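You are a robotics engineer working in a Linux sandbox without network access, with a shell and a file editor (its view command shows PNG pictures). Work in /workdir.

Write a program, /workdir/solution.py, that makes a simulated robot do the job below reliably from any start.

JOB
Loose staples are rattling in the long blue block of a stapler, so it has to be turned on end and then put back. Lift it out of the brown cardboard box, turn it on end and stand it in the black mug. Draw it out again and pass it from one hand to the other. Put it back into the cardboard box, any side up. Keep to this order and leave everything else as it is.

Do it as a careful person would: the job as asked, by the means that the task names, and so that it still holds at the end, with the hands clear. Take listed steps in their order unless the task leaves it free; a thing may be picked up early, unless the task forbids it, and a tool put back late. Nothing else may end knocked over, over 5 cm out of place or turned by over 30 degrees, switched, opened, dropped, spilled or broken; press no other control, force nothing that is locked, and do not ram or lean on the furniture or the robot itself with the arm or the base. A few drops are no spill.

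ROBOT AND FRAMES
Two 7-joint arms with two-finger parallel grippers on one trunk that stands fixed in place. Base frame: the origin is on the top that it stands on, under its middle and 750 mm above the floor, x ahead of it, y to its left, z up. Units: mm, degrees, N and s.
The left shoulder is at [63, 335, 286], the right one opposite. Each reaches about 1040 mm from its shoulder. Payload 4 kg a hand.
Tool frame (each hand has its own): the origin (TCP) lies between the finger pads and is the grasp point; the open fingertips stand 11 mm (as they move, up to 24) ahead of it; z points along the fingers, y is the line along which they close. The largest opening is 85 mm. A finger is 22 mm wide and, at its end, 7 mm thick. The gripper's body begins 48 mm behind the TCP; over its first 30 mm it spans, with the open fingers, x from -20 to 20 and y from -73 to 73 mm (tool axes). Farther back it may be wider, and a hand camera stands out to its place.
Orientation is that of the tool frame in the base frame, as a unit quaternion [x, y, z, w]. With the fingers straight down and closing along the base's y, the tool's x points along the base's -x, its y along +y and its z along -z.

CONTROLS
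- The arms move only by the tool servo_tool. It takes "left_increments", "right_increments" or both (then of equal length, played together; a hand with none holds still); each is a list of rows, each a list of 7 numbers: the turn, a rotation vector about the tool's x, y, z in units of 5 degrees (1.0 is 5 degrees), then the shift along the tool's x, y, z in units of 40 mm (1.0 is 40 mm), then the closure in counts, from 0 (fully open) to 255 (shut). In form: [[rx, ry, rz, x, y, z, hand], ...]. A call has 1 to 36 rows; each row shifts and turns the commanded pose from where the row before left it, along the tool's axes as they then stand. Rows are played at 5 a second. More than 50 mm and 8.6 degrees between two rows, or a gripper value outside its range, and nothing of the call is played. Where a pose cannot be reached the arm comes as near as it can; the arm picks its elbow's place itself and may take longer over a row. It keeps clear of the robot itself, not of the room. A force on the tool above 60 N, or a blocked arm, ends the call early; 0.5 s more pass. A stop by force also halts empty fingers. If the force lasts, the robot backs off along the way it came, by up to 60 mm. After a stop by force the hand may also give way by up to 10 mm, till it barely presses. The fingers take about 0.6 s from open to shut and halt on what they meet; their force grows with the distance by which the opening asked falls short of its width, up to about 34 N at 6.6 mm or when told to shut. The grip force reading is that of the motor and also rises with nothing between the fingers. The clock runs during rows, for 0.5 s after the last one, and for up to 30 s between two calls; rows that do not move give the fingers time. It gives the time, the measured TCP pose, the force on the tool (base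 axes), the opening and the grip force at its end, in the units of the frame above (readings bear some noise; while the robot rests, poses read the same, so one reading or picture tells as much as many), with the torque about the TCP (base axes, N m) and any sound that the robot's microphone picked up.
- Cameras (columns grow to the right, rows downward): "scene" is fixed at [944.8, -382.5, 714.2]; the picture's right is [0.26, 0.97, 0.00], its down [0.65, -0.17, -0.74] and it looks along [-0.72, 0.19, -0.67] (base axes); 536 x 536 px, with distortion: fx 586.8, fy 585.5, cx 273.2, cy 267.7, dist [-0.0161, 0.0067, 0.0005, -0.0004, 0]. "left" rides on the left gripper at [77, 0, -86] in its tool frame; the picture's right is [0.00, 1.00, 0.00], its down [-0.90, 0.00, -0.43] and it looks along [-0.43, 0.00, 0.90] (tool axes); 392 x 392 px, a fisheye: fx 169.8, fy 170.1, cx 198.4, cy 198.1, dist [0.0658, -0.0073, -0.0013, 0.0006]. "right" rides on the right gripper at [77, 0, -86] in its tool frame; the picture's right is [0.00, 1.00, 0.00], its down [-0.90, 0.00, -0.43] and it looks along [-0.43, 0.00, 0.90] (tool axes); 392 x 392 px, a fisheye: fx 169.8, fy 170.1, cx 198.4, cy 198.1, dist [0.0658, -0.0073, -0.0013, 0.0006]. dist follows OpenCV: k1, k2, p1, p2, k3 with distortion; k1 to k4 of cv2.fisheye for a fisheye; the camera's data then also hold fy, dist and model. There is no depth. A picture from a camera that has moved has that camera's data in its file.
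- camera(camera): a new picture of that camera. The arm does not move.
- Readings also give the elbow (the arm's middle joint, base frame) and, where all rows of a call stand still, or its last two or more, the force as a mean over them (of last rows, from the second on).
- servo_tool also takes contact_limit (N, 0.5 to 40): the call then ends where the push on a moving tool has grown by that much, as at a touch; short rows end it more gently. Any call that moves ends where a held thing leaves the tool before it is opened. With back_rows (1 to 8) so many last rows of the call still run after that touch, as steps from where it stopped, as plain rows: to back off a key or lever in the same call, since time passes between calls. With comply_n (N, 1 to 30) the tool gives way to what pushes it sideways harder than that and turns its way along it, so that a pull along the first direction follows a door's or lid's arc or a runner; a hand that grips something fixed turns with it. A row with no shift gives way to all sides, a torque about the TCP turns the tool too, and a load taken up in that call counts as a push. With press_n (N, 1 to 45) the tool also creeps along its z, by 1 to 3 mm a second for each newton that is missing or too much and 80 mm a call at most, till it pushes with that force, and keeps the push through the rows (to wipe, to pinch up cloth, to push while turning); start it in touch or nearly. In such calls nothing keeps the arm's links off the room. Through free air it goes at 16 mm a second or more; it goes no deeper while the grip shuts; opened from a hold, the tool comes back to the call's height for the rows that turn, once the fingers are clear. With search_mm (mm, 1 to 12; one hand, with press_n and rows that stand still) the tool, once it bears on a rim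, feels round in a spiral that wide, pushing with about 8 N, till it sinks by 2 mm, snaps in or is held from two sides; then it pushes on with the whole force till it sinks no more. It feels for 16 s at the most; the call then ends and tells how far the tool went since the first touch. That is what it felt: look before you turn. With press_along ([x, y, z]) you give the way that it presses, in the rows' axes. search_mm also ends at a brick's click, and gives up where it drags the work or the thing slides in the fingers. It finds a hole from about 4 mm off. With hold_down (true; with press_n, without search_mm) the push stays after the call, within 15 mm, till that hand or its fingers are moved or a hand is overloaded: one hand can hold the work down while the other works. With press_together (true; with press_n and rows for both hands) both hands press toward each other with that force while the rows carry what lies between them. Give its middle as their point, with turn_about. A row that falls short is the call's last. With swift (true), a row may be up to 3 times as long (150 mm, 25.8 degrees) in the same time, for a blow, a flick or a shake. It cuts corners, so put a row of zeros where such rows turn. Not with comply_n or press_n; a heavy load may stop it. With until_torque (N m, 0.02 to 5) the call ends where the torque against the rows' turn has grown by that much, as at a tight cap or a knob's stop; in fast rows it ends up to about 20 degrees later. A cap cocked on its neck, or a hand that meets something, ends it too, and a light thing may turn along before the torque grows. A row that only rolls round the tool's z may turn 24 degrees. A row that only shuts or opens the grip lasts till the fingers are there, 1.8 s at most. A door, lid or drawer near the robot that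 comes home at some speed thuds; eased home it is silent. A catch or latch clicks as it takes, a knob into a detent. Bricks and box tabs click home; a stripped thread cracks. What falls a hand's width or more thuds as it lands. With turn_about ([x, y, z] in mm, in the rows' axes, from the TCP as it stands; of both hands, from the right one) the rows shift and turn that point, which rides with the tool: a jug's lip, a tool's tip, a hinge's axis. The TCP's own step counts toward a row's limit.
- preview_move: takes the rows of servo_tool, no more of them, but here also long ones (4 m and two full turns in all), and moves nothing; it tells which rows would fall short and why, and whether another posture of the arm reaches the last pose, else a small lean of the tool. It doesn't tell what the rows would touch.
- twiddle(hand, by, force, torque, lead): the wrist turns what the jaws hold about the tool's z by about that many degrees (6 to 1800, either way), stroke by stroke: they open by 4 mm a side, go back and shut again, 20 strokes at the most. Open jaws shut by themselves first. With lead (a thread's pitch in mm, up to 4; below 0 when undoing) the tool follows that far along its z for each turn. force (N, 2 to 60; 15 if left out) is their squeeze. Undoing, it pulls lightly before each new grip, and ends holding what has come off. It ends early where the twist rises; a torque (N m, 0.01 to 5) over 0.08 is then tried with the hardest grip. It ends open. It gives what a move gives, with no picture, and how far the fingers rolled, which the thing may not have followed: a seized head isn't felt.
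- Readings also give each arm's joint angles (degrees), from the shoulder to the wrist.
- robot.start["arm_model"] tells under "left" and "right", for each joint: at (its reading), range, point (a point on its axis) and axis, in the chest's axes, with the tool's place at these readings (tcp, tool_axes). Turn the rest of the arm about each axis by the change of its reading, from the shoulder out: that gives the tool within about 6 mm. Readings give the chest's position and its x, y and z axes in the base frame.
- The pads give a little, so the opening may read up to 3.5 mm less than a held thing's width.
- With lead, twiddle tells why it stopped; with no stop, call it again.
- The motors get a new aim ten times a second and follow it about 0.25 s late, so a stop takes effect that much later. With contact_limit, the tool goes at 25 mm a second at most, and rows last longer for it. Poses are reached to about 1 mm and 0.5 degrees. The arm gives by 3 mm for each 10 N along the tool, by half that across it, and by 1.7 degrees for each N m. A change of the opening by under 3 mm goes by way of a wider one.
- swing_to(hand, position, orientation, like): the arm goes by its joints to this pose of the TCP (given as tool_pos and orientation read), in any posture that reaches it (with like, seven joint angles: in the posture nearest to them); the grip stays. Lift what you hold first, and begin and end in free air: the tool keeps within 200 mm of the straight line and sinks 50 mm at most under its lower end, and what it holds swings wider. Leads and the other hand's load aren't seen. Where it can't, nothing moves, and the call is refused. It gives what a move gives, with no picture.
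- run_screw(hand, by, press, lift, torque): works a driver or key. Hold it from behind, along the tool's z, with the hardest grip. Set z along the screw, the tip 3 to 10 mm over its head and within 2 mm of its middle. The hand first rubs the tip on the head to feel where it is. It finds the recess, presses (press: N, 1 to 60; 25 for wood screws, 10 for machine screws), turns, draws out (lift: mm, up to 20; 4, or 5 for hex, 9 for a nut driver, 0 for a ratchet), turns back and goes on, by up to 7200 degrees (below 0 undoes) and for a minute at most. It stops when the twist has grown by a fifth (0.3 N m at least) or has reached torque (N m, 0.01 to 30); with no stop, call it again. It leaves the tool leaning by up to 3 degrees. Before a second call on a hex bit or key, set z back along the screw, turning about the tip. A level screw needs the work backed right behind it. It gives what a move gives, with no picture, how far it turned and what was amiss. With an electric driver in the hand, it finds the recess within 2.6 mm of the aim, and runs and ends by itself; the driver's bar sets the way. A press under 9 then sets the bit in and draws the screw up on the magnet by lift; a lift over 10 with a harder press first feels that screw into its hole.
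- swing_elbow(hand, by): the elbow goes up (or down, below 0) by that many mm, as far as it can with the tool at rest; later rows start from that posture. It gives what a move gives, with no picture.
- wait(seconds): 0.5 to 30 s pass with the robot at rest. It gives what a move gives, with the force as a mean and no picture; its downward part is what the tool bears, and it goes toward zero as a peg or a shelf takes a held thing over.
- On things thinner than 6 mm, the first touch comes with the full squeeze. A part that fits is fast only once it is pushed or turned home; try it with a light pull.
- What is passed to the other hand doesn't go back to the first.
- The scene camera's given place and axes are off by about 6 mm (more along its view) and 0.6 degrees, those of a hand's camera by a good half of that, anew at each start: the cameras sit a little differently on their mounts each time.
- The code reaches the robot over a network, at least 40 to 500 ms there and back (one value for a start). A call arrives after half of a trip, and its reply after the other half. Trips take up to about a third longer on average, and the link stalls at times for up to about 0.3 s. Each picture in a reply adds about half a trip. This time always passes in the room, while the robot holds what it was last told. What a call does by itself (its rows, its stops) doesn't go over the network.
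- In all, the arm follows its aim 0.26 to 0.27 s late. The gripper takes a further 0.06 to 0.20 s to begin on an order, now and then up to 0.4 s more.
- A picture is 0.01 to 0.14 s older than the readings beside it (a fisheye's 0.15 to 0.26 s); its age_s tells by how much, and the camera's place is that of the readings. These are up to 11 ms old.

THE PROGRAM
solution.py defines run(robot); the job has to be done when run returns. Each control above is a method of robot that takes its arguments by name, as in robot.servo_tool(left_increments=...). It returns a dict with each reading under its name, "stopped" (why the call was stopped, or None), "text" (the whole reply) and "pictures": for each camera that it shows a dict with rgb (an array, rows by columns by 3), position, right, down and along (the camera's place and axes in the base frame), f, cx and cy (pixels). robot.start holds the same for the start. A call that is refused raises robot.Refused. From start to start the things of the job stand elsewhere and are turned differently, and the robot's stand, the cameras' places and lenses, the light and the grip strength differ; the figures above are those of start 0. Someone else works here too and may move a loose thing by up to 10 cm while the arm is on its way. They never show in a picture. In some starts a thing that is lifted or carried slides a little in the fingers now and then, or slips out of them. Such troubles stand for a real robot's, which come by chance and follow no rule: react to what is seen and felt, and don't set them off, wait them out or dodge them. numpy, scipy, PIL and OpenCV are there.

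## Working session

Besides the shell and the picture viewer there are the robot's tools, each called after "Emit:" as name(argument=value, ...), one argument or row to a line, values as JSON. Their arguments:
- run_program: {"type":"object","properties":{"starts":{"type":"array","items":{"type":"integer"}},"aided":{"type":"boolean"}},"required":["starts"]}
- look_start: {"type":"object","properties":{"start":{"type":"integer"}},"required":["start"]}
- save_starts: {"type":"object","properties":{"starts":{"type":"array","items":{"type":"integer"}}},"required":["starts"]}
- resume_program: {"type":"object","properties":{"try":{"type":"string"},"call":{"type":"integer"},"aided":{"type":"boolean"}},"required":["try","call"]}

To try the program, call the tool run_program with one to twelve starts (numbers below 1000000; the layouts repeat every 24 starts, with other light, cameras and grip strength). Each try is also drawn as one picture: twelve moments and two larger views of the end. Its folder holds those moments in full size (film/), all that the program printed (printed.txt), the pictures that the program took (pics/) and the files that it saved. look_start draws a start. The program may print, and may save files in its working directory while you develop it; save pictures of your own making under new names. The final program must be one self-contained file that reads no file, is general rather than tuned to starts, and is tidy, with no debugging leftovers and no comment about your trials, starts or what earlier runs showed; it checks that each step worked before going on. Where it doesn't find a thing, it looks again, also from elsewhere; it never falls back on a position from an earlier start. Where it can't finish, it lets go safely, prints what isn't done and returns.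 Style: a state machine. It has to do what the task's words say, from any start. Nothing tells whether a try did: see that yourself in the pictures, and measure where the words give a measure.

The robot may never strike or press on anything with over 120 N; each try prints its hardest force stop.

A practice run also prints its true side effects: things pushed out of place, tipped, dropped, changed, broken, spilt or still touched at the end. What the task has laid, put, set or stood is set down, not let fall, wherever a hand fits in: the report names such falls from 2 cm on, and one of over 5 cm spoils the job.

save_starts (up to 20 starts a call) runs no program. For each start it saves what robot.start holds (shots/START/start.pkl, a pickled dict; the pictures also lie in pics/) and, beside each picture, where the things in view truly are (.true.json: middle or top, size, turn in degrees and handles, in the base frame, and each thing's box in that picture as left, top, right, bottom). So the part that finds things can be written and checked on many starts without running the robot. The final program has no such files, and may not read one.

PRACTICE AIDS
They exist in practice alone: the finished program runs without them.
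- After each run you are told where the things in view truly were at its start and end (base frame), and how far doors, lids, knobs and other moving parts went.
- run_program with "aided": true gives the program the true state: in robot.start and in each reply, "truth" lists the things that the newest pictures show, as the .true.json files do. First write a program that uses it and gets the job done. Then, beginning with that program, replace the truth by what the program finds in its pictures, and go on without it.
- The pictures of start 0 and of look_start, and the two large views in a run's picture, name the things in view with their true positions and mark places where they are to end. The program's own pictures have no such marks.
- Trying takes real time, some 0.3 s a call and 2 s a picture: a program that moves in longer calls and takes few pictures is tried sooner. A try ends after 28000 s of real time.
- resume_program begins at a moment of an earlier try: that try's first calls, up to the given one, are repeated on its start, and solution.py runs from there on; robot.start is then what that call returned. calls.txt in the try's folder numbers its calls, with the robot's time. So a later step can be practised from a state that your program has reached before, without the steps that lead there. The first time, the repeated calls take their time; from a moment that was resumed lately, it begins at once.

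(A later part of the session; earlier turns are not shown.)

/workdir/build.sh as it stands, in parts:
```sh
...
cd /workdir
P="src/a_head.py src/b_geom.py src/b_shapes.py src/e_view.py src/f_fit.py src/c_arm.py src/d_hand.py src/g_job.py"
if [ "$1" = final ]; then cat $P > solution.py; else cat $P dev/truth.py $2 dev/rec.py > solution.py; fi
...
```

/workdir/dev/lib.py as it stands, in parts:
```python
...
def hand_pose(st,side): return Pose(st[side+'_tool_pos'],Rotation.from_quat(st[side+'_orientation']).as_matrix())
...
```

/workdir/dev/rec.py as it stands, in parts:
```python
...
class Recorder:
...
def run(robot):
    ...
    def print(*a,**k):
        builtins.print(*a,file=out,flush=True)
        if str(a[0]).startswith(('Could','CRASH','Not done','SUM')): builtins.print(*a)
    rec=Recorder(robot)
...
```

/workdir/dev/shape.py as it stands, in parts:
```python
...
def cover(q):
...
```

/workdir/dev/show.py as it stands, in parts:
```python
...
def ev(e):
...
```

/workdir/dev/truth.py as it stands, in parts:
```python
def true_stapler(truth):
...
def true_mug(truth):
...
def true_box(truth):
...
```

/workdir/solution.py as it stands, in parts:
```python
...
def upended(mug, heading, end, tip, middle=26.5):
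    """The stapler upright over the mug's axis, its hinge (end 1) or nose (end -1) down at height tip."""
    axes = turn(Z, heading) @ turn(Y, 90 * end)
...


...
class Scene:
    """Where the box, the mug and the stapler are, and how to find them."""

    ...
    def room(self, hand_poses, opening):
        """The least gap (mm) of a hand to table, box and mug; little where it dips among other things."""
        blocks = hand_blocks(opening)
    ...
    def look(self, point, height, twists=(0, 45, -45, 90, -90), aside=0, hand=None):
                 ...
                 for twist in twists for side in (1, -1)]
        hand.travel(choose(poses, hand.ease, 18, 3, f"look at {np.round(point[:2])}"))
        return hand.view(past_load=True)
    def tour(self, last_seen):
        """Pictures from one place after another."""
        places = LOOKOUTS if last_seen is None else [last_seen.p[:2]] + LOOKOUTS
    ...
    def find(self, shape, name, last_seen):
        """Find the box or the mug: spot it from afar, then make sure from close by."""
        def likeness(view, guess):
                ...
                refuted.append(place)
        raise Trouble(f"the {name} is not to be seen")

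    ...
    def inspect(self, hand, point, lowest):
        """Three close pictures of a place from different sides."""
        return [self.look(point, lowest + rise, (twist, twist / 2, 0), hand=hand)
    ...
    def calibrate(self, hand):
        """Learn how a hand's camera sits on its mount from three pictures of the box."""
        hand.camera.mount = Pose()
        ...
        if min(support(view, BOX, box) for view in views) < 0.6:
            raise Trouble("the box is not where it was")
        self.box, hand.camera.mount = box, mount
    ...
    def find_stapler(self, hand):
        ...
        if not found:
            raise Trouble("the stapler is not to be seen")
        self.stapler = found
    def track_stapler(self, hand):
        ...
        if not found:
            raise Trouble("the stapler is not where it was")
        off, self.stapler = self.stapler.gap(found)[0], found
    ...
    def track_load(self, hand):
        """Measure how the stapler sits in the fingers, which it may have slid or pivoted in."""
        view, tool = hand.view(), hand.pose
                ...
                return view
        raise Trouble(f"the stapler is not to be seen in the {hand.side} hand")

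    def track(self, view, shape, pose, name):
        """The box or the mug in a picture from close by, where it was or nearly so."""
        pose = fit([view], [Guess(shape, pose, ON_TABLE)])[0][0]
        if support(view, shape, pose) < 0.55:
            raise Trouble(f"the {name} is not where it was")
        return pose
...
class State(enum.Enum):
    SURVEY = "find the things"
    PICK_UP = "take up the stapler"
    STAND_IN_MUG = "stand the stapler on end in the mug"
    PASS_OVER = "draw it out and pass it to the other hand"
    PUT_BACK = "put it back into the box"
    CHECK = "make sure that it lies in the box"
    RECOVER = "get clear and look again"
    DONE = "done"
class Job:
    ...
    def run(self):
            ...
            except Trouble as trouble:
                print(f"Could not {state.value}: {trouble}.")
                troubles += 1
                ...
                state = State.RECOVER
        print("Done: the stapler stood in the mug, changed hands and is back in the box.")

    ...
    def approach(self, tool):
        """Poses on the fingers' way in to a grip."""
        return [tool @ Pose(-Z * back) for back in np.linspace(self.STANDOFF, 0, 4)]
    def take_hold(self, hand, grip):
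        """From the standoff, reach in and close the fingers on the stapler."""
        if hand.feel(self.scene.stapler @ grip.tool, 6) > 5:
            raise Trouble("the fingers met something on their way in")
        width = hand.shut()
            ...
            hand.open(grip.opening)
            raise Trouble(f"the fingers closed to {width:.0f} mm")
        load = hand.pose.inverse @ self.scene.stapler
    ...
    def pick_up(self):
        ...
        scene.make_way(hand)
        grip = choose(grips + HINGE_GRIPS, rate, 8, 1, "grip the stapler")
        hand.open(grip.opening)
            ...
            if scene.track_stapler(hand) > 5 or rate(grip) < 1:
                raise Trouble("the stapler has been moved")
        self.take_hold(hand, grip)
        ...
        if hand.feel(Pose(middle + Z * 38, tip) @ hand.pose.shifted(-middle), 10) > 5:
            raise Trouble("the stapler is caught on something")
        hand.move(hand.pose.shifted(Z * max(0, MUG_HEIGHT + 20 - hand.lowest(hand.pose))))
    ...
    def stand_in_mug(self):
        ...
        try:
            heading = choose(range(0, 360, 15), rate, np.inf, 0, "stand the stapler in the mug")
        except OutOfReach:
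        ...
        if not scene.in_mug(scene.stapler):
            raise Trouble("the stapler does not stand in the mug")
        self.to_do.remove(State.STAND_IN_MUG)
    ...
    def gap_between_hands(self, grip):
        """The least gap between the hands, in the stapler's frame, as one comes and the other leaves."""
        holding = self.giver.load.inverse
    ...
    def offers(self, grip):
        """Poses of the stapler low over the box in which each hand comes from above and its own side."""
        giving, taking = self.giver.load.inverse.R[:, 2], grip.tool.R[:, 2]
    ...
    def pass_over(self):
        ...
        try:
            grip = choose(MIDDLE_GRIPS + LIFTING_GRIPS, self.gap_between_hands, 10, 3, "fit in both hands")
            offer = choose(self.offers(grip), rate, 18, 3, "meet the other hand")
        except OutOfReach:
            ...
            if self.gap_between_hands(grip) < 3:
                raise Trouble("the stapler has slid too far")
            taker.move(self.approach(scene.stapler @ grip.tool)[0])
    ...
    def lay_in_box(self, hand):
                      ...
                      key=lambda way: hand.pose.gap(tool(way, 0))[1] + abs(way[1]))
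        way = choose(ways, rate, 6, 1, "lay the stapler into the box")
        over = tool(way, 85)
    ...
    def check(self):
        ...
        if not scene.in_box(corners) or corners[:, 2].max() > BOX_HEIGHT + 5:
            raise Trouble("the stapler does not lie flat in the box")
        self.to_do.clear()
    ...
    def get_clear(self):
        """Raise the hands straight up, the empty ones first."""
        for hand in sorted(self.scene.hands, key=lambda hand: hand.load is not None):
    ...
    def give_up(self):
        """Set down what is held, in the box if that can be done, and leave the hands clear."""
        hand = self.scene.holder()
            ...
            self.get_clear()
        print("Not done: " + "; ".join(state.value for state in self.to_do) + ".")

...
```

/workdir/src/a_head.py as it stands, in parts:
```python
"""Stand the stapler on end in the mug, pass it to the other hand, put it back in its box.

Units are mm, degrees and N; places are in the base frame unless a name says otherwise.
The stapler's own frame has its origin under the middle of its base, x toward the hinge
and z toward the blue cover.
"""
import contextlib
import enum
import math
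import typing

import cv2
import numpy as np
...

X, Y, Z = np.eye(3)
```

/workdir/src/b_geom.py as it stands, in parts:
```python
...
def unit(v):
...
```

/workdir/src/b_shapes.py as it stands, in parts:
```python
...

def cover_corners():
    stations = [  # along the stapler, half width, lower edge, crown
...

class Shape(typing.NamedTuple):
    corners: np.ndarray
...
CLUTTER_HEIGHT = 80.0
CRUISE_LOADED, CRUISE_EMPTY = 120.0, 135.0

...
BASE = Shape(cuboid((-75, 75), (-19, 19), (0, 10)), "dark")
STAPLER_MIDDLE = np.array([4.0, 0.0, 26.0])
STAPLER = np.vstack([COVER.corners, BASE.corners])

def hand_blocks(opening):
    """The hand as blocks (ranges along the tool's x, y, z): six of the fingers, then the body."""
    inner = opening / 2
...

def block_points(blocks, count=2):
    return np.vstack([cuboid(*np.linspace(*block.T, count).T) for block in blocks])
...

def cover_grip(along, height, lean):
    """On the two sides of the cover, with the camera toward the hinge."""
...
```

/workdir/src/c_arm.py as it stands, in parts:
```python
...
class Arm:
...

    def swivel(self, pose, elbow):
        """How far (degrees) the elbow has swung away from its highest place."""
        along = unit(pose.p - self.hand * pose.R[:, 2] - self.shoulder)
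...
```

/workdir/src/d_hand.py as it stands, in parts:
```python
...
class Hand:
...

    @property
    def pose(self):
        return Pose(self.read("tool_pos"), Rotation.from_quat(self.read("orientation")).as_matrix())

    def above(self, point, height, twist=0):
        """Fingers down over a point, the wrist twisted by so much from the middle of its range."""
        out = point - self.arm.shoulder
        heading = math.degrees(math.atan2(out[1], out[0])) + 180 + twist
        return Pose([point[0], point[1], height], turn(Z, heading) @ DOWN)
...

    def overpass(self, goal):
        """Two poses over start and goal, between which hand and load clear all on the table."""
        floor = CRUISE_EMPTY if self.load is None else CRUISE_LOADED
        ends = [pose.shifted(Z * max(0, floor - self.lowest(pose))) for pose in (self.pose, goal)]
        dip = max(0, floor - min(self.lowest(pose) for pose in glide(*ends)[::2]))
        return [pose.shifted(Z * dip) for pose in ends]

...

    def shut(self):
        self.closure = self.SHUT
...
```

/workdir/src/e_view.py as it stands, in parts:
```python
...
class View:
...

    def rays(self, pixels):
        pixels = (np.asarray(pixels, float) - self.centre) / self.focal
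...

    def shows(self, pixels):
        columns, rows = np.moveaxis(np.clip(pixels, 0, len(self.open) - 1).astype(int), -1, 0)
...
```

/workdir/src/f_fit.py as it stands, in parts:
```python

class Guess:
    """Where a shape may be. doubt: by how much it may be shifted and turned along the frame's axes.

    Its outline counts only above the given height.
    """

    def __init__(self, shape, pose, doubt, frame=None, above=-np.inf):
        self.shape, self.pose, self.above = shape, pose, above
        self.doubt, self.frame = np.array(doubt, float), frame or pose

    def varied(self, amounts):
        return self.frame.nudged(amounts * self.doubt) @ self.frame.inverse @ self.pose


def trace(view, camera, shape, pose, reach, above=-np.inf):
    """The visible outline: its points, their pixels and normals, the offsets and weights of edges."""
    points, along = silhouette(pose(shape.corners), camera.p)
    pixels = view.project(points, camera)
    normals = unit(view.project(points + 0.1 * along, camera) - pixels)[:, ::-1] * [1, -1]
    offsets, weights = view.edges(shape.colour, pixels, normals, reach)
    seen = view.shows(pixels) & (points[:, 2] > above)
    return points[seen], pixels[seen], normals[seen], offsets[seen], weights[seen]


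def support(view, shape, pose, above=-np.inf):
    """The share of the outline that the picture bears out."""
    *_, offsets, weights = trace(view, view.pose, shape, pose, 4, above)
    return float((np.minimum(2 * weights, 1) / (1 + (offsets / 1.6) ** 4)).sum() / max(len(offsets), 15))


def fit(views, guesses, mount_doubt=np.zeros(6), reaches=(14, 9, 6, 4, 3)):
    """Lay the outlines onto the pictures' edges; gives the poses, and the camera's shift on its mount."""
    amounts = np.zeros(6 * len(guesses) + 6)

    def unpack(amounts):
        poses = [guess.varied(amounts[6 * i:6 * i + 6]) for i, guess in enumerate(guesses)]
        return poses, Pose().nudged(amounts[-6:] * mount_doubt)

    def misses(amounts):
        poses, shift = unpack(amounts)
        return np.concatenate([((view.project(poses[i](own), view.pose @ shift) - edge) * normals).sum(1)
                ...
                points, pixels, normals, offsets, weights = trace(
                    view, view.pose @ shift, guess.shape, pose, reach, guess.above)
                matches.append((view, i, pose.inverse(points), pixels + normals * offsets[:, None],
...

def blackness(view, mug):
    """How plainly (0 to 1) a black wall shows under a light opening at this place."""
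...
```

View /workdir/dev/c.png

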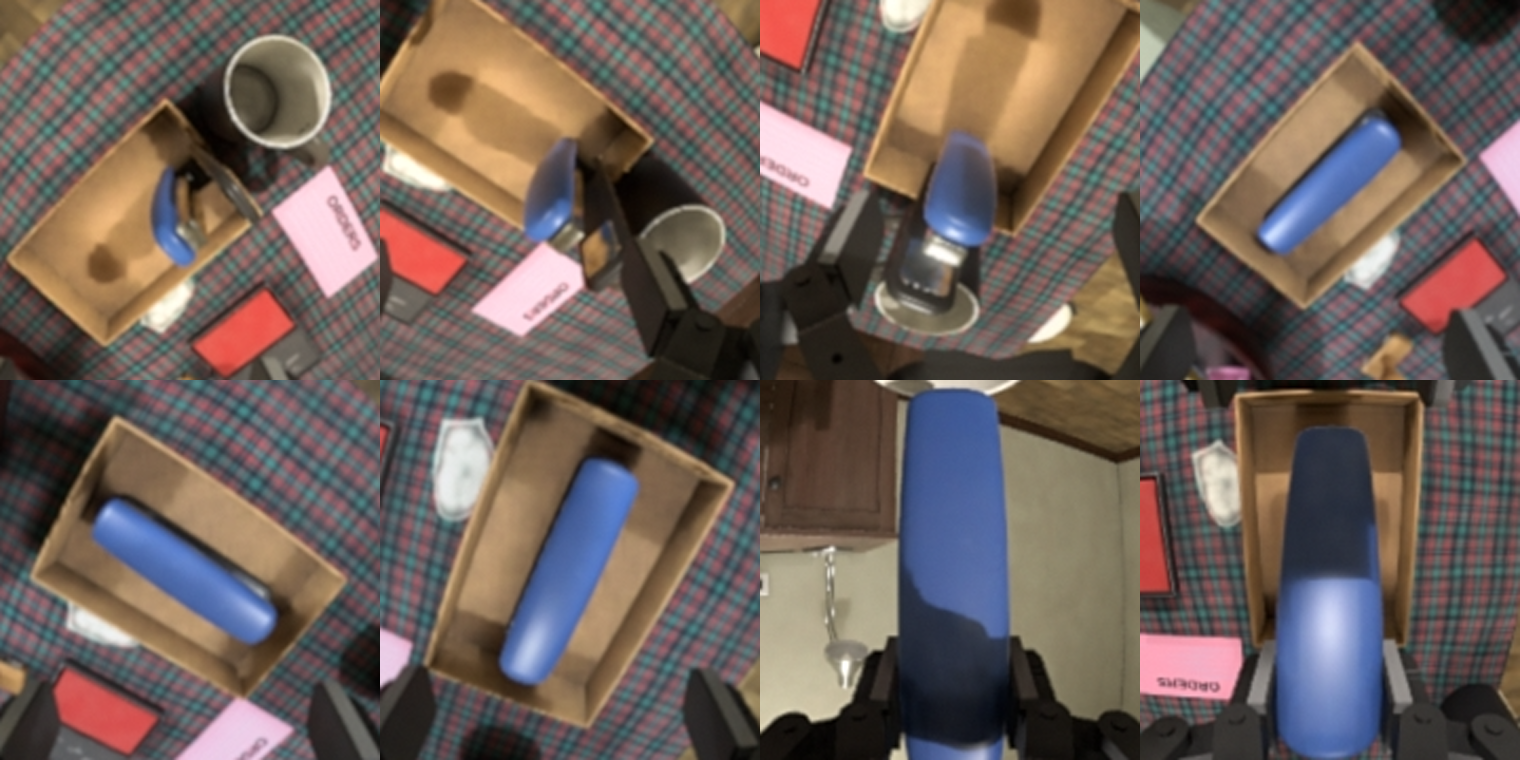

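```bash
cd /workdir && cp -r src src_014 && python3 - <<'E'
import re
def sub(path, old, new, count=1):
    t=open(path).read(); assert old in t, (path, old); open(path,'w').write(t.replace(old,new,count))
def cut(path, start, end, new):
    t=open(path).read(); i=t.index(start); j=t.index(end,i) if end else len(t); open(path,'w').write(t[:i]+new+t[j:])

sub('src/a_head.py','import contextlib','import collections\nimport contextlib')
# shapes
cut('src/b_shapes.py','def cover_corners','class Shape','''COVER_STATIONS = np.array([  # along the stapler, half width, lower edge, crown
    (-67.5, 7.4, 43.8, 56.7), (-65.8, 11.0, 46.1, 57.4), (-62.6, 14.8, 47.3, 57.9),
    (-54.9, 16.4, 47.6, 58.5), (-39.5, 17.4, 46.8, 59.4), (-18.5, 17.7, 45.2, 58.9),
    (2.5, 17.4, 43.7, 56.9), (23.5, 17.4, 41.5, 52.8), (44.5, 17.2, 37.9, 47.4),
    (59.9, 16.7, 34.8, 43.7), (67.6, 16.2, 33.0, 41.8), (70.8, 12.9, 31.7, 40.6),
    (72.5, 7.8, 30.4, 39.0)])


def cover_corners():
    section = [(1, 0), (1, 0.51), (0.9, 0.81), (0.54, 0.97)]
    return np.array([(x, side * half * across, low + (crown - low) * up)
                     for x, half, low, crown in COVER_STATIONS for across, up in section for side in (1, -1)])


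''')
sub('src/b_shapes.py','CRUISE_LOADED, CRUISE_EMPTY = 120.0, 135.0','CRUISE_LOADED, CRUISE_EMPTY = 120.0, 175.0')
sub('src/b_shapes.py','STAPLER_MIDDLE = np.array([4.0, 0.0, 26.0])','STAPLER_MIDDLE = np.array([4.0, 0.0, 26.0])\nCOVER_AXIS = Pose([2.5, 0, 48], turn(Y, 7))')
cut('src/b_shapes.py','def cover_grip',None,'''def cover_grip(along, lean, facing, opening=58):
    """On the two sides of the cover. The camera faces, and the fingers lean to, hinge (1) or nose (-1)."""
    height = np.interp(along, COVER_STATIONS[:, 0], COVER_STATIONS[:, 2]) + 2
    axes = turn(Z, 90 - 90 * facing) @ turn(Y, -lean) @ turn(X, 180)
    return Grip(Pose([along, 0, height], axes), opening, (30, 37.2))


def end_grips(leans):
    """Near the nose, then near the hinge; the deeper and the wider open, the sooner."""
    return [cover_grip(-facing * out, lean, facing, opening)
            for opening in (58, 46) for facing in (1, -1) for outs in ((36, 39, 42), (47,))
            for lean in leans for out in outs]


def hinge_grip(along, side, lean):
    """On top and base at the hinge, where a squeeze does not work it, for a stapler on its side."""
    axes = turn(X, -90 * side) @ turn(Y, lean) @ DOWN
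    return Grip(Pose([along, 10 * side, 22], axes), 64, (36, 49))


TURNING_GRIPS = end_grips((22, 12, 40, 0, 55, -15, 75))
GIVING_GRIPS = end_grips((55, 40, 75, 25, 10, -10))
MIDDLE_GRIPS = [cover_grip(STAPLER_MIDDLE[0] + facing * out, lean, facing, opening)
                for opening in (58, 46) for out, lean in ((6, 0), (12, -10), (22, -20), (28, -35), (32, -50))
                for facing in (1, -1)]
HINGE_GRIPS = [hinge_grip(along, side, lean) for along, lean in ((62, 30), (56, 15), (52, 0), (52, -15))
               for side in (1, -1)]
''')
# view
cut('src/e_view.py','    def rays','    def shows','')
cut('src/c_arm.py','\n    def swivel',None,'')
# fit
cut('src/f_fit.py','class Guess','def fit','''class Guess:
    """Where a shape may be. doubt: by how much it may be shifted and turned along the frame's axes."""

    def __init__(self, shape, pose, doubt, frame=None):
        self.shape, self.pose = shape, pose
        self.doubt, self.frame = np.array(doubt, float), frame or pose

    def varied(self, amounts):
        return self.frame.nudged(amounts * self.doubt) @ self.frame.inverse @ self.pose


def in_sight(points, eye, vessels):
    """Which points no wall hides. A vessel is its height and a test for points over its floor."""
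    clear = np.ones(len(points), bool)
    for height, is_over in vessels:
        climb = np.clip((height + 4 - points[:, 2:]) / np.maximum(eye[2] - points[:, 2:], 1), 0, 1)
        inside = is_over(points + np.linspace(0, 1, 4)[:, None, None] * climb * (eye - points))
        clear &= inside.all(0) | ~inside.any(0)
    return clear


def trace(view, camera, shape, pose, reach, vessels):
    """The visible outline: its points, their pixels and normals, the offsets and weights of edges."""
    points, along = silhouette(pose(shape.corners), camera.p)
    pixels = view.project(points, camera)
    normals = unit(view.project(points + 0.1 * along, camera) - pixels)[:, ::-1] * [1, -1]
    offsets, weights = view.edges(shape.colour, pixels, normals, reach)
    seen = view.shows(pixels) & in_sight(points, camera.p, vessels)
    return points[seen], pixels[seen], normals[seen], offsets[seen], weights[seen]


def support(views, shape, pose, vessels=()):
    """The share of the outline that the pictures bear out."""
    offsets, weights = np.hstack([trace(view, view.pose, shape, pose, 4, vessels)[3:] for view in views])
    borne = np.minimum(2 * weights, 1) / (1 + (offsets / 1.6) ** 4)
    return float(borne.sum() / max(len(borne), 15 * len(views)))


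def blue_explained(view, stapler):
    """The share of the blue patches under the cover's outline that lies within it."""
    outline = view.project(silhouette(stapler(COVER.corners), view.pose.p)[0])
    within = cv2.dilate(cv2.fillPoly(np.zeros_like(view.open), [np.int32(outline.round())], 1), None) > 0
    patches = cv2.connectedComponents(view.open * (view.maps["blue"] > 0.6))[1]
    touched = np.isin(patches, np.setdiff1d(patches[within], 0))
    return ((touched & within).sum() + 10) / (touched.sum() + 20)


''')
sub('src/f_fit.py','def fit(views, guesses, mount_doubt=np.zeros(6), reaches','def fit(views, guesses, vessels=(), mount_doubt=np.zeros(6), reaches')
sub('src/f_fit.py','pose, reach, guess.above)','pose, reach, vessels)')
sub('src/f_fit.py','def blackness','''def blue_bars(views, point, count):
    """Poses (x along them) of the bars of the cover's length, near a point, that look bluest in all pictures."""
    cell, spread = 6.0, 36
    corner = point * [1, 1, 0] - np.array([spread, spread, 0]) * cell
    cells = np.moveaxis(np.indices((2 * spread, 2 * spread, 30)), 0, -1)
    votes = 0
    for view in views:
        pixels = view.project(corner + cell * cells).reshape(2 * spread, -1, 2)
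        blue = view.sample(cv2.blur(view.maps["blue"], (5, 5)), pixels)
        votes += np.where(view.shows(pixels), np.maximum(blue, 0), 0.4).reshape(cells.shape[:3])
    votes = np.pad((votes / len(views)) ** 2, 12)
    middles = np.transpose(np.unravel_index(np.argsort(-votes, axis=None)[:2500], votes.shape))
    axes = np.array([turn(Z, 137.5 * i) @ turn(Y, -math.degrees(math.asin(i / 300))) for i in range(300)])
    steps = np.round(np.linspace(-63, 63, 11)[:, None, None] / cell * axes[:, :, 0]).astype(int)
    scores = np.mean([votes[tuple((middles[:, None] + step).T)] for step in steps], axis=0)
    bars = []
    while len(bars) < count and scores.max() > 0.2:
        axis, middle = np.unravel_index(scores.argmax(), scores.shape)
        bars.append(Pose(corner + cell * (middles[middle] - 12), axes[axis]))
        scores[:, np.linalg.norm(middles - middles[middle], axis=1) < 70 / cell] = 0
    return bars


def blackness''')
sub('src/d_hand.py','''    def overpass(self, goal):''','''    def headroom(self, pose):
        """How far (mm) hand and load would be over the height at which they clear all on the table."""
        return self.lowest(pose) - (CRUISE_EMPTY if self.load is None else CRUISE_LOADED)

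    def overpass(self, goal):''')
cut('src/d_hand.py','        floor = CRUISE_EMPTY','        return [pose.shifted(Z * dip)','''        ends = [pose.shifted(Z * max(0, -self.headroom(pose))) for pose in (self.pose, goal)]
        dip = max(0, -min(self.headroom(pose) for pose in glide(*ends)[::2]))
''')
E
cat > src/g_job.py <<'E'


# ------------------------------------------------------------------ finding things

ON_TABLE, FROM_AFAR = (15, 15, 0, 0, 0, 8), (15, 15, 5, 0, 0, 8)
MOUNT_DOUBT = np.array([3, 3, 5, 0.5, 0.5, 0.5])
LOOKOUTS = [(460, -170), (460, 170), (420, -420), (420, 420), (640, -250), (640, 250)]
OVERHEAD = [(twist, 0) for twist in (0, 45, -45, 90, -90)]
ASIDE = [(twist, aside) for twist, _ in OVERHEAD for aside in (110, -110)]


def upended(mug, heading, end, tip, middle):
    """The stapler upright over the mug's axis, its hinge (end 1) or nose (end -1) down at height tip."""
    axes = turn(Z, heading) @ turn(Y, 90 * end)
    return Pose(mug.p * [1, 1, 0] + Z * (tip + STAPLER_HALF_LENGTH), axes) @ Pose(-Z * middle)


def lying(box, heading, roll):
    """The stapler in the middle of the box, on its base (roll 0) or on a side (roll 90, -90)."""
    height = BOX_FLOOR + (STAPLER_HALF_WIDTH if roll else 28)
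    return box @ Pose(Z * height, turn(Z, heading) @ turn(X, roll)) @ Pose(-Z * 28)


class Scene:
    """Where the box, the mug and the stapler are, and how to find them."""

    def __init__(self, link):
        self.hands = [Hand(link, "right"), Hand(link, "left")]
        self.camera = Camera(link, "scene")
        self.box = self.mug = self.stapler = None
        self.vessels = [(BOX_HEIGHT, self.over_box), (MUG_HEIGHT, self.over_mug)]

    def holder(self):
        return next((hand for hand in self.hands if hand.load is not None), None)

    def nearest(self, point):
        return min(self.hands, key=lambda hand: np.linalg.norm(point - hand.arm.shoulder))

    def make_way(self, hand):
        for other in self.hands:
            if other is not hand:
                other.park()

    def over_box(self, points):
        return (np.abs(self.box.inverse(points)[..., :2]) < BOX_HALF).all(axis=-1)

    def over_mug(self, points):
        return np.linalg.norm((points - self.mug.p)[..., :2], axis=-1) < MUG_RADIUS

    def in_mug(self, stapler):
        return abs(stapler.R[2, 0]) > 0.85 and self.over_mug(stapler(STAPLER_MIDDLE))

    def over_floor(self, stapler):
        """How high the stapler is over the floor of the mug or the box, or over the table."""
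        corners = stapler(STAPLER)
        return (corners[:, 2] - BOX_FLOOR * self.over_box(corners) - MUG_FLOOR * self.over_mug(corners)).min()

    def grounded(self, stapler):
        return stapler.shifted(-Z * self.over_floor(stapler))

    def room(self, hand_poses, opening):
        """The least gap (mm) of a hand to table, box and mug; little where it dips among other things."""
        blocks = hand_blocks(opening)
        walls = np.vstack([self.box(BOX_WALLS), self.mug(MUG_WALL)])
        gaps = []
        for pose in hand_poses:
            lows = pose(block_points(blocks))[:, 2].reshape(len(blocks), -1).min(axis=1)
            over_clutter = lows - CLUTTER_HEIGHT + 10
            gaps += [block_distance(blocks, pose.inverse(walls)), lows.min() + 2,
                     over_clutter[WRIST_BLOCK], max(3, over_clutter[PALM_BLOCK:].min())]
        return min(gaps)

    def look(self, point, height, stances, hand=None):
        """A picture of a point from the first stance (twist of the wrist, step aside) that suits the arm."""
        hand = hand or self.holder() or self.nearest(point)
        self.make_way(hand)
        poses = [hand.above(point, height, twist) @ Pose(Y * aside)
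                 for twist, aside in (stances if hand.load is None else ASIDE)]
        hand.travel(choose(poses, hand.ease, 18, 3, f"look at {np.round(point[:2])}"))
        return hand.view(past_load=True)

    def inspect(self, hand, point):
        """Three close pictures of a place from different sides."""
        return [self.look(point, height, [(side * twist, -side * aside) for aside in (120, 60, 0)
                                          for twist in (60, 30, 0)], hand)
                for side, height in ((-1, 240), (0, 200), (1, 200))]

    def tour(self, last_seen):
        """Pictures from one place after another."""
        stops = [(np.r_[place, 0], OVERHEAD) for place in LOOKOUTS]
        for i, (point, stances) in enumerate([(last_seen.p, ASIDE)] + stops if last_seen else stops):
            with contextlib.suppress(OutOfReach):
                yield self.look(point, 300, stances)
            if i == 0:
                yield self.camera.view()

    def find(self, shape, name, last_seen):
        """Find the box or the mug: spot it from afar, then make sure from close by."""
        def likeness(view, guess):
            pose = fit([view], [Guess(shape, guess, FROM_AFAR)])[0][0]
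            share = support([view], shape, pose) * (0.75 + 0.25 * blackness(view, pose) if shape is RIM else 1)
            return share, Pose(pose.p * [1, 1, 0], pose.R)

        top, refuted = shape.corners[:, 2].max(), []
        for view in self.tour(last_seen):
            rated = [likeness(view, place) for place in likely_places(view, shape, top, 6)]
            for share, place in sorted(rated, key=lambda r: -r[0])[:2]:
                if share < 0.5 or any(place.gap(other)[0] < 20 for other in refuted):
                    continue
                with contextlib.suppress(OutOfReach):
                    share, pose = likeness(self.look(place.p, 250, ASIDE if shape is RIM else OVERHEAD), place)
                    if share > (0.78 if shape is RIM else 0.65):
                        return pose
                refuted.append(place)
        raise Trouble(f"the {name} is not to be seen")

    def find_box(self):
        self.box = self.find(BOX, "box", self.box)

    def find_mug(self):
        self.mug = self.find(RIM, "mug", self.mug)

    def track(self, view, shape, pose, name):
        """The box or the mug in a picture from close by, where it was or nearly so."""
        pose = fit([view], [Guess(shape, pose, ON_TABLE)])[0][0]
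        if support([view], shape, pose) < 0.55:
            raise Trouble(f"the {name} is not where it was")
        return pose

    def calibrate(self, hand):
        """Learn how a hand's camera sits on its mount from three pictures of the box."""
        hand.camera.mount = Pose()
        views = self.inspect(hand, self.box.p)
        (box,), mount = fit(views, [Guess(BOX, self.box, ON_TABLE)], mount_doubt=MOUNT_DOUBT)
        for view in views:
            view.pose = view.pose @ mount
        if min(support([view], BOX, box) for view in views) < 0.6:
            raise Trouble("the box is not where it was")
        self.box, hand.camera.mount = box, mount
        return views

    def match(self, views, guess):
        """Fit the cover to the pictures; gives how well (0 to 1) they agree, and the stapler's pose."""
        pose = fit(views, [guess], self.vessels)[0][0]
        explained = np.mean([blue_explained(view, pose) for view in views])
        return support(views, COVER, pose, self.vessels) * explained, pose

    def spot_stapler(self, views, point):
        """The stapler at rest near a point, whichever way up, if the pictures show it."""
        rated = []
        for bar in blue_bars(views, point, 2):
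            for axes in (turn(Z, heading) @ turn(X, roll) for heading in (0, 180) for roll in range(0, 360, 45)):
                frame = bar @ Pose(R=axes)
                share, pose = self.match(views, Guess(COVER, frame @ COVER_AXIS.inverse, (12, 8, 8, 20, 8, 8), frame))
                rated.append((share, -0.05, pose))
                up = max((pose.R[:, 2], pose.R[:, 1], -pose.R[:, 1]), key=lambda axis: axis[2])
                if angle_between(up, Z) < 22:
                    level = self.grounded(Pose(frame.p, turn_onto(up, Z)) @ pose.shifted(-frame.p))
                    share, pose = self.match(views, Guess(COVER, level, (10, 10, 1, 1, 1, 6), Pose(frame.p)))
                    rated.append((share, 0, pose))
        rated = [(share + bonus + 0.3 * support(views, BASE, pose, self.vessels)
                  - 0.01 * max(0, abs(self.over_floor(pose)) - 3), pose)
                 for share, bonus, pose in rated if share > 0.55]
        return max(rated, key=lambda r: r[0])[1] if rated else None

    def stapler_places(self):
        """Where to look for the stapler: where it was, in the box, in the mug, wherever blue shows."""
        if self.stapler:
            yield self.stapler.p
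        yield self.box.p
        yield self.mug.p
        for view in self.tour(None):
            yield from (place.p for place in likely_places(view, COVER, BOX_HEIGHT, 1))

    def find_stapler(self, hand):
        searched = []
        for point in self.stapler_places():
            if all(np.linalg.norm((point - other)[:2]) > 70 for other in searched):
                searched.append(point)
                with contextlib.suppress(OutOfReach):
                    found = self.spot_stapler(self.inspect(hand, point), point)
                    if found:
                        self.stapler = found
                        return
        raise Trouble("the stapler is not to be seen")

    def track_stapler(self, hand):
        """Make sure that the stapler rests where it did, or nearly so; tells how far off it was."""
        flat = abs(self.stapler.R[2, 0]) < 0.05
        doubt = (10, 10, 1, 1, 1, 6) if flat else (6, 6, 1, 4, 4, 8)
        share, found = self.match([hand.view()], Guess(COVER, self.stapler, doubt, Pose(self.stapler(STAPLER_MIDDLE))))
        if share < 0.6:
            raise Trouble("the stapler is not where it was")
        off, self.stapler = self.stapler.gap(found)[0], found
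        return off

    def track_load(self, hand):
        """Measure how the stapler sits in the fingers, which it may have slid or pivoted in."""
        view, tool = hand.view(), hand.pose
        down = tool.R.T @ -Z * [1, 0, 1]

        def rated(slide, pivot):
            pose = tool @ Pose(R=turn(Y, pivot)) @ hand.load.shifted(down * slide)
            share, pose = self.match([view], Guess(COVER, pose, (8, 1, 8, 1, 12, 1), tool))
            return share - 0.001 * (slide + abs(pivot)), pose

        share, found = rated(0, 0)
        if share < 0.9:
            share, found = max((rated(slide, pivot) for slide in (0, 12, 24, 36)
                                for pivot in (0, 15, -15, 35, -35, 60, -60)), key=lambda r: r[0])
        if share < 0.55:
            raise Trouble(f"the stapler is not to be seen in the {hand.side} hand")
        hand.load, self.stapler = tool.inverse @ found, found
        return view


# ------------------------------------------------------------------ the job

class State(enum.Enum):
    SURVEY = "find the things"
    PICK_UP = "take up the stapler"
    STAND_IN_MUG = "stand the stapler on end in the mug"
    PASS_OVER = "draw it out and pass it to the other hand"
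    PUT_BACK = "put it back into the box"
    CHECK = "make sure that it lies in the box"
    RECOVER = "get clear and look again"
    DONE = "done"


class Job:
    MOST_VISITS = 7
    STANDOFF = 65.0
    GRIPS = {State.STAND_IN_MUG: TURNING_GRIPS, State.PASS_OVER: GIVING_GRIPS,
             State.PUT_BACK: MIDDLE_GRIPS + TURNING_GRIPS}

    def __init__(self, robot):
        self.scene = Scene(Link(robot))
        self.giver = self.taker = None
        self.to_do = [State.STAND_IN_MUG, State.PASS_OVER, State.PUT_BACK]

    @property
    def worker(self):
        return self.giver if State.PASS_OVER in self.to_do else self.taker

    def run(self):
        steps = {State.SURVEY: self.survey, State.PICK_UP: self.pick_up,
                 State.STAND_IN_MUG: self.stand_in_mug, State.PASS_OVER: self.pass_over,
                 State.PUT_BACK: self.put_back, State.CHECK: self.check, State.RECOVER: self.recover}
        state, visits = State.SURVEY, collections.Counter()
        while state is not State.DONE:
            visits[state] += 1
            if visits[state] > self.MOST_VISITS:
                return self.give_up()
            try:
                state = steps[state]()
            except Trouble as trouble:
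                print(f"Could not {state.value}: {trouble}.")
                state = State.RECOVER
        print("Done: the stapler stood in the mug, changed hands and is back in the box.")

    # The states

    def survey(self):
        scene = self.scene
        for hand in scene.hands:
            hand.unfold()
        scene.find_box()
        for hand in reversed(scene.hands):
            views = scene.calibrate(hand)
        scene.find_mug()
        self.giver = scene.nearest(scene.mug.p)
        self.taker = next(hand for hand in scene.hands if hand is not self.giver)
        scene.stapler = scene.spot_stapler(views, scene.box.p)
        if not scene.stapler:
            scene.find_stapler(self.giver)
        return State.PICK_UP

    def pick_up(self):
        scene, hand = self.scene, self.worker

        def rate(grip):
            way = self.approach(scene.stapler @ grip.tool)
            room = scene.room(way, grip.opening)
            return min(room, hand.ease(way[0], way[-1]) / 4) if room > 0 else room

        scene.make_way(hand)
        grip = choose(self.GRIPS[self.to_do[0]] + HINGE_GRIPS, rate, 3, 0.5, "grip the stapler")
        hand.open(grip.opening)
        standoff = self.approach(scene.stapler @ grip.tool)[0]
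        (hand.move if hand.pose.gap(standoff)[0] < 60 else hand.travel)(standoff)
        if scene.track_stapler(hand) > 5:
            hand.move(self.approach(scene.stapler @ grip.tool)[0])
            if scene.track_stapler(hand) > 5 or rate(grip) <= 0:
                raise Trouble("the stapler has been moved")
        self.take_hold(hand, grip)
        return self.to_do[0] if self.lift(hand, grip) else State.PICK_UP

    def stand_in_mug(self):
        try:
            self.lower_into_mug(self.giver)
        except OutOfReach:
            self.lay_in_box(self.giver)
            raise
        self.scene.track_stapler(self.giver)
        if not self.scene.in_mug(self.scene.stapler):
            raise Trouble("the stapler does not stand in the mug")
        self.to_do.remove(State.STAND_IN_MUG)
        return State.PICK_UP

    def pass_over(self):
        scene, giver, taker = self.scene, self.giver, self.taker

        def rate(offer):
            giving, taking = offer @ giver.load.inverse, offer @ grip.tool
            return min(giver.ease(giving), taker.ease(taking @ Pose(-Z * 150), taking),
                       4 * scene.room([giving, taking], grip.opening))

        try:
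            grip = choose(MIDDLE_GRIPS, self.gap_between_hands, 9, 4, "fit in both hands")
            offer = choose(self.offers(grip), rate, 18, 3, "meet the other hand")
        except OutOfReach:
            self.set_aside(giver)
            raise
        giver.travel(offer @ giver.load.inverse)
        scene.track_load(giver)
        taker.open(grip.opening)
        taker.travel(scene.stapler @ grip.tool @ Pose(-Z * 150))
        try:
            for _ in range(2):
                giver.check_load()
                if self.gap_between_hands(grip) < 3:
                    raise Trouble("the stapler has slid too far")
                taker.move(self.approach(scene.stapler @ grip.tool)[0])
                before = scene.stapler @ grip.tool
                scene.track_load(giver)
                if before.gap(scene.stapler @ grip.tool)[0] < 4:
                    break
            self.take_hold(taker, grip)
        except Trouble:
            taker.open(grip.opening)
            taker.move(taker.pose @ Pose(-Z * 80))
            raise
        giver.let_go()
        taker.check_load()
        self.to_do.remove(State.PASS_OVER)
        giver.move(giver.pose @ Pose(-Z * 90))
        giver.park()
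        taker.check_load()
        scene.track_load(taker)
        return State.PUT_BACK

    def put_back(self):
        self.lay_in_box(self.taker)
        return State.CHECK

    def check(self):
        scene, hand = self.scene, self.taker
        hand.move(hand.pose.shifted(Z * 70))
        scene.box = scene.track(hand.view(), BOX, scene.box, "box")
        scene.track_stapler(hand)
        corners = scene.stapler(BASE.corners * [0.95, 0.8, 1])
        if not scene.over_box(corners).all() or corners[:, 2].max() > BOX_HEIGHT:
            raise Trouble("the stapler does not lie flat in the box")
        hand.park()
        return State.DONE

    def recover(self):
        scene = self.scene
        self.get_clear()
        if self.giver is None:
            return State.SURVEY
        hand = self.worker
        scene.make_way(hand)
        if hand.load is None or self.to_do[0] is not State.STAND_IN_MUG:
            scene.find_box()
        if hand is self.giver:
            scene.find_mug()
        if hand.load is None:
            scene.find_stapler(hand)
            return State.PICK_UP
        scene.track_load(hand)
        return self.to_do[0]

    # Taking the stapler

    def approach(self, tool):
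        """Poses on the fingers' way in to a grip."""
        return [tool @ Pose(-Z * back) for back in np.linspace(self.STANDOFF, 0, 4)]

    def take_hold(self, hand, grip):
        """From the standoff, reach in and close the fingers on the stapler."""
        if hand.feel(self.scene.stapler @ grip.tool, 6) > 5:
            raise Trouble("the fingers met something on their way in")
        width = hand.shut()
        if not grip.widths[0] < width < grip.widths[1]:
            hand.open(grip.opening)
            raise Trouble(f"the fingers closed to {width:.0f} mm")
        load = hand.pose.inverse @ self.scene.stapler
        between = turn_onto(load.R @ grip.tool.R[:, 1], Y)
        hand.load = Pose(R=between) @ load
        hand.load.p[1] -= hand.load(grip.tool.p)[1]

    def lift(self, hand, grip):
        """Lift the stapler clear; if it slides far on the way, set it down again and tell so by False."""
        scene, rest = self.scene, hand.pose @ hand.load
        # Tipping the free end down as it lifts eases the twist on the pads.
        middle = rest(STAPLER_MIDDLE)
        tip = turn(np.cross(Z, middle - hand.pose.p), 0.45 * (abs(rest.R[2, 0]) < 0.5))
        if hand.feel(Pose(middle + Z * 38, tip) @ hand.pose.shifted(-middle), 10) > 5:
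            raise Trouble("the stapler is caught on something")
        for clear in (False, True):
            if clear:
                hand.move(hand.pose.shifted(Z * max(0, -hand.headroom(hand.pose))))
            scene.track_load(hand)
            slide, pivot = grip.tool.gap(hand.load.inverse)
            if slide > 15 and scene.room([rest @ hand.load.inverse], grip.opening) > 0:
                print(f"The stapler slid by {slide:.0f} mm and turned by {pivot:.0f} degrees; gripping it anew.")
                hand.feel(rest.shifted(Z * scene.over_floor(scene.stapler)) @ hand.load.inverse, 10)
                self.set_down(hand, rest)
                return False
        return True

    def gap_between_hands(self, grip):
        """The least gap between the hands, in the stapler's frame, as one comes and the other leaves."""
        holding = self.giver.load.inverse
        pairs = ([(holding, pose) for pose in self.approach(grip.tool)]
                 + [(pose, grip.tool) for pose in self.approach(holding)])
        blocks = hand_blocks(grip.opening + 5)
        points = block_points(blocks, 4)
        return min(block_distance(blocks, (a.inverse @ b)(points)) for pair in pairs for a, b in (pair, pair[::-1]))

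    def offers(self, grip):
        """Poses of the stapler low over the box in which each hand comes from above and its own side."""
        giving, taking = self.giver.load.inverse.R[:, 2], grip.tool.R[:, 2]
        across = unit(self.taker.arm.shoulder - self.giver.arm.shoulder)
        even = Rotation.align_vectors([-Z, across], unit([giving + taking, giving - taking]))[0].as_matrix()
        for swing in (0, 20, -20, 45, -45):
            for tip in (25, 12, 0, -15):
                axes = turn(Z, swing) @ turn(np.cross(Z, across), tip) @ even
                pose = Pose(self.scene.box.p, axes) @ Pose(-Z * 28)
                low = min(self.giver.lowest(pose @ self.giver.load.inverse), self.taker.lowest(pose @ grip.tool))
                yield pose.shifted(Z * (CLUTTER_HEIGHT + 5 - low))

    # Putting it down

    def set_down(self, hand, rest):
        """Lower the stapler until it bears in the given pose, let go and back away."""
        if not 2 < hand.feel(rest.shifted(-Z * 12) @ hand.load.inverse, 5) < 22:
            raise Trouble("the stapler did not come to rest where it should")
        self.scene.stapler = self.scene.grounded(hand.pose @ hand.load)
        hand.let_go()
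        hand.move(hand.pose @ Pose(-Z * self.STANDOFF))

    def lower_into_mug(self, hand):
        scene = self.scene
        end = 1 if hand.load.inverse.p[0] < 0 else -1

        def tool(heading, tip):
            middle = np.interp(tip, (MUG_FLOOR, MUG_HEIGHT), (26.5, 21 if end > 0 else 26.5))
            return upended(scene.mug, heading, end, tip, middle) @ hand.load.inverse

        def rate(heading):
            room = scene.room([tool(heading, MUG_FLOOR)], hand.release_width)
            ease = hand.ease(tool(heading, MUG_HEIGHT + 20), tool(heading, MUG_FLOOR))
            return min(ease, 30, 10 * room) - 0.02 * hand.pose.gap(tool(heading, MUG_HEIGHT))[1]

        heading = choose(range(0, 360, 15), rate, np.inf, 0, "stand the stapler in the mug")
        hand.travel(tool(heading, MUG_HEIGHT + 25))
        for _ in range(3):
            scene.mug = scene.track(scene.track_load(hand), RIM, scene.mug, "mug")
            distance, angle = hand.pose.gap(tool(heading, MUG_HEIGHT + 25))
            if distance < 4 and angle < 2.5:
                break
            hand.move(tool(heading, MUG_HEIGHT + 25))
        hand.feel(tool(heading, MUG_HEIGHT + 5), 4)
        self.set_down(hand, tool(heading, MUG_FLOOR) @ hand.load)

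    def lay_in_box(self, hand):
        scene = self.scene

        def tool(way, height):
            return lying(scene.box, *way).shifted(Z * height) @ hand.load.inverse

        def rate(way):
            room = scene.room([tool(way, 0), tool(way, 25)], hand.release_width)
            return min(room, hand.ease(tool(way, 70), tool(way, 0)) / 2) if room > 0 else room

        ways = sorted(((heading, roll) for heading in (0, 180) for roll in (0, 90, -90)),
                      key=lambda way: hand.pose.gap(tool(way, 0))[1] + abs(way[1]))
        way = choose(ways, rate, 6, 1, "lay the stapler into the box")
        distance, angle = hand.pose.gap(tool(way, 85))
        (hand.move if distance < 60 and angle < 60 else hand.travel)(tool(way, 85))
        scene.track_load(hand)
        scene.box = scene.track(hand.view(past_load=True), BOX, scene.box, "box")
        hand.move(tool(way, 60))
        self.set_down(hand, lying(scene.box, *way))

    def set_aside(self, hand):
        """Put the stapler down in the box or, where the grip does not allow that, in the mug."""
        try:
            self.lay_in_box(hand)
        except OutOfReach:
            self.lower_into_mug(hand)

    def get_clear(self):
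        """Raise the hands straight up, the empty ones first."""
        for hand in sorted(self.scene.hands, key=lambda hand: hand.load is not None):
            with contextlib.suppress(Trouble):
                hand.check_load()
            if hand.load is None and hand.closure == Hand.SHUT and hand.read("opening") > 15:
                hand.let_go()
            if hand.headroom(hand.pose) < -5:
                hand.feel(hand.pose.shifted(-Z * hand.headroom(hand.pose)), 15)
            if hand.load is None:
                hand.open()

    def give_up(self):
        """Set down what is held, in the box if that can be done, and leave the hands clear."""
        hand = self.scene.holder()
        if hand:
            with contextlib.suppress(Trouble):
                self.scene.make_way(hand)
                self.set_aside(hand)
        if hand and hand.load is not None:
            with contextlib.suppress(Trouble):
                hand.feel(hand.pose.shifted(-Z * (hand.lowest(hand.pose) + 10)), 5)
                hand.let_go()
        with contextlib.suppress(Trouble):
            self.get_clear()
        print("Not done: " + "; ".join(state.value for state in self.to_do) + ".")


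def run(robot):
    Job(robot).run()
E
python3 - <<'E'
def sub(path, old, new, count=1):
    t=open(path).read(); assert old in t, (path, old); open(path,'w').write(t.replace(old,new,count))
sub('/workdir/src/b_shapes.py','def block_points','PALM_BLOCK, WRIST_BLOCK = 6, 7\n\n\ndef block_points')
sub('/workdir/src/b_shapes.py','six of the fingers, then the body."""','fingers, palm, wrist, then the camera\'s."""')
sub('/workdir/src/d_hand.py','[:7]]','[:WRIST_BLOCK]]')
sub('/workdir/src/d_hand.py','    def shut(self):','''    @property
    def release_width(self):
        return min(float(self.read("opening")) + 23, self.FULL_OPENING)

    def let_go(self):
        self.open(self.release_width)

    def shut(self):''')
sub('/workdir/dev/rec.py',"('Could','CRASH'","('Could','The stapler','CRASH'")
E
./build.sh dev
cat > dev/t11.py <<'E'
import sys,time; A=sys.argv[1:]; sys.argv=['x']
exec(open('/workdir/dev/show.py').read())
def mkscene(truth):
    sc=Scene.__new__(Scene); sc.box=true_box(truth) or Pose([0,900,0]); m=true_mug(truth); sc.mug=Pose(m if m is not None else [0,900,0])
    sc.vessels=[(BOX_HEIGHT,sc.over_box),(MUG_HEIGHT,sc.over_mug)]; return sc
class FH:
    side='x'
    def __init__(s,v,P,load): s.v=v; s.pose=P; s.load=load
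    def view(s): return s.v
if __name__=='__main__' and A:
  # in-hand tracking from the previous true load
  for run in A:
    L=load(run); prev=None; out=[]
    for n,e in L.items():
        if 'track_load' not in e['note']: continue
        S=true_stapler(e['reply']['truth'])
        if S is None: continue
        P=hand_pose(e['state'],e['cam']); T=P.inverse@S
        if 'pick_up' in e['note']: prev=(cover_grip(-47,40,1) if abs(S.R[2,0])>.8 else cover_grip(-36,22,1)).tool.shifted(Z*2.5).inverse
        elif prev is None or cam!=e['cam']: prev=T
        cam=e['cam']; sc=mkscene(e['reply']['truth']); v=ev(e); h=FH(v,P,prev); t=time.time()
        try: sc.track_load(h); d=T.offset_to(h.load); r=sc.match([v],Guess(COVER,sc.stapler,(.1,)*6))[0]; out.append(f'#{n} moved {T.gap(prev)[0]:.0f} r={r:.2f} du{d[0]:.0f} dn{d[2]:.0f} dp{d[4]:.0f} {time.time()-t:.1f}s')
        except Trouble: out.append(f'#{n} LOST')
        prev=T
    print(run,' | '.join(out))
E
python3 dev/t11.py 014_start{5,6,8,11,13,14,15,16}
```

```text
1300 solution.py
014_start5 #33 moved 1 r=0.99 du0 dn-1 dp3 0.1s | #35 moved 1 r=0.98 du-0 dn-1 dp2 0.0s | #48 moved 2 r=0.96 du1 dn-3 dp-1 0.0s | #50 moved 1 r=0.97 du1 dn-0 dp-0 0.0s | #54 moved 0 r=0.96 du1 dn-1 dp-1 0.0s | #61 moved 0 r=0.97 du-3 dn-2 dp0 0.0s | #63 moved 1 r=0.91 du-0 dn-3 dp-2 0.0s
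014_start6 #35 moved 1 r=0.97 du-1 dn-2 dp3 0.0s | #37 moved 0 r=0.99 du0 dn-4 dp1 0.0s | #50 moved 6 r=0.98 du2 dn-4 dp-1 0.0s | #53 moved 0 r=0.98 du-0 dn-2 dp0 0.0s | #57 moved 1 r=0.97 du0 dn-2 dp1 0.0s | #64 moved 0 r=0.94 du-3 dn-2 dp0 0.0s | #66 moved 1 r=0.82 du-0 dn-4 dp-2 0.6s
014_start8 #33 moved 1 r=0.99 du-0 dn-0 dp3 0.0s | #36 moved 1 r=0.99 du-0 dn-1 dp2 0.0s | #49 moved 41 r=0.96 du-1 dn-1 dp1 0.6s | #51 moved 55 r=0.88 du-8 dn-1 dp-6 0.6s | #78 moved 2 r=0.96 du-0 dn-1 dp1 0.0s | #80 moved 1 r=0.96 du0 dn-0 dp-0 0.0s | #110 moved 10 r=0.94 du-0 dn0 dp4 0.0s | #112 moved 0 r=0.98 du-0 dn0 dp1 0.0s | #140 moved 1 r=0.96 du-0 dn-0 dp2 0.1s | #142 moved 1 r=0.94 du-0 dn-0 dp-0 0.0s | #170 moved 1 r=0.97 du-0 dn-0 dp3 0.0s | #172 moved 1 r=0.98 du-0 dn-0 dp-0 0.0s
014_start11 #55 moved 9 r=0.97 du-0 dn-1 dp4 0.0s | #57 moved 1 r=0.97 du-0 dn-2 dp-1 0.0s | #59 moved 0 r=0.99 du-0 dn-3 dp-1 0.0s | #72 moved 20 r=0.99 du-1 dn-0 dp3 0.0s | #74 moved 4 r=0.97 du-0 dn-2 dp-1 0.0s | #78 moved 0 r=0.96 du-1 dn-1 dp0 0.0s | #85 moved 0 r=0.92 du-3 dn-2 dp2 0.0s | #87 moved 1 r=0.95 du-1 dn-1 dp0 0.0s
014_start13 #33 moved 2 r=0.98 du-0 dn-2 dp2 0.0s | #35 moved 1 r=0.97 du0 dn-2 dp1 0.0s | #48 moved 4 r=0.98 du1 dn-3 dp-1 0.0s | #50 moved 0 r=0.98 du0 dn-1 dp-0 0.0s | #54 moved 1 r=0.97 du-0 dn-1 dp1 0.0s | #62 moved 0 r=0.96 du-3 dn-3 dp0 0.0s | #64 moved 1 r=0.85 du-1 dn-5 dp-3 0.6s
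014_start14 #39 moved 1 r=0.98 du-1 dn-2 dp0 0.0s | #41 moved 5 r=0.99 du0 dn-3 dp1 0.0s | #43 moved 0 r=0.99 du1 dn-3 dp1 0.0s | #56 moved 5 r=0.98 du1 dn-3 dp-0 0.0s | #58 moved 1 r=0.97 du-1 dn-2 dp-1 0.0s | #62 moved 0 r=0.96 du-1 dn-2 dp1 0.0s | #69 moved 0 r=0.89 du-2 dn-2 dp1 0.5s | #71 moved 4 r=0.96 du-1 dn-1 dp0 0.0s
014_start15 #33 moved 3 r=0.96 du0 dn0 dp1 0.1s | #36 moved 0 r=0.91 du0 dn-1 dp1 0.0s | #49 moved 34 r=0.92 du-1 dn0 dp1 0.6s | #51 moved 1 r=0.96 du-0 dn-0 dp0 0.0s | #52 moved 1 r=0.96 du-0 dn-1 dp0 0.0s | #53 moved 0 r=0.96 du-0 dn-1 dp-0 0.0s | #54 moved 0 r=0.96 du-0 dn-1 dp-0 0.0s | #56 moved 63 r=0.62 du-4 dn-8 dp-11 0.5s
014_start16 #40 moved 2 r=0.99 du-1 dn-1 dp4 0.0s | #42 moved 6 r=0.92 du-1 dn-3 dp2 0.0s | #44 moved 0 r=0.89 du-1 dn-3 dp-0 0.6s | #57 moved 5 r=0.92 du0 dn-3 dp-0 0.0s | #59 moved 3 r=0.97 du-0 dn-2 dp-0 0.0s | #63 moved 0 r=0.98 du-1 dn-2 dp0 0.0s | #70 moved 0 r=0.93 du-1 dn-0 dp0 0.0s | #72 moved 2 r=0.79 du1 dn-3 dp-3 0.6s
```

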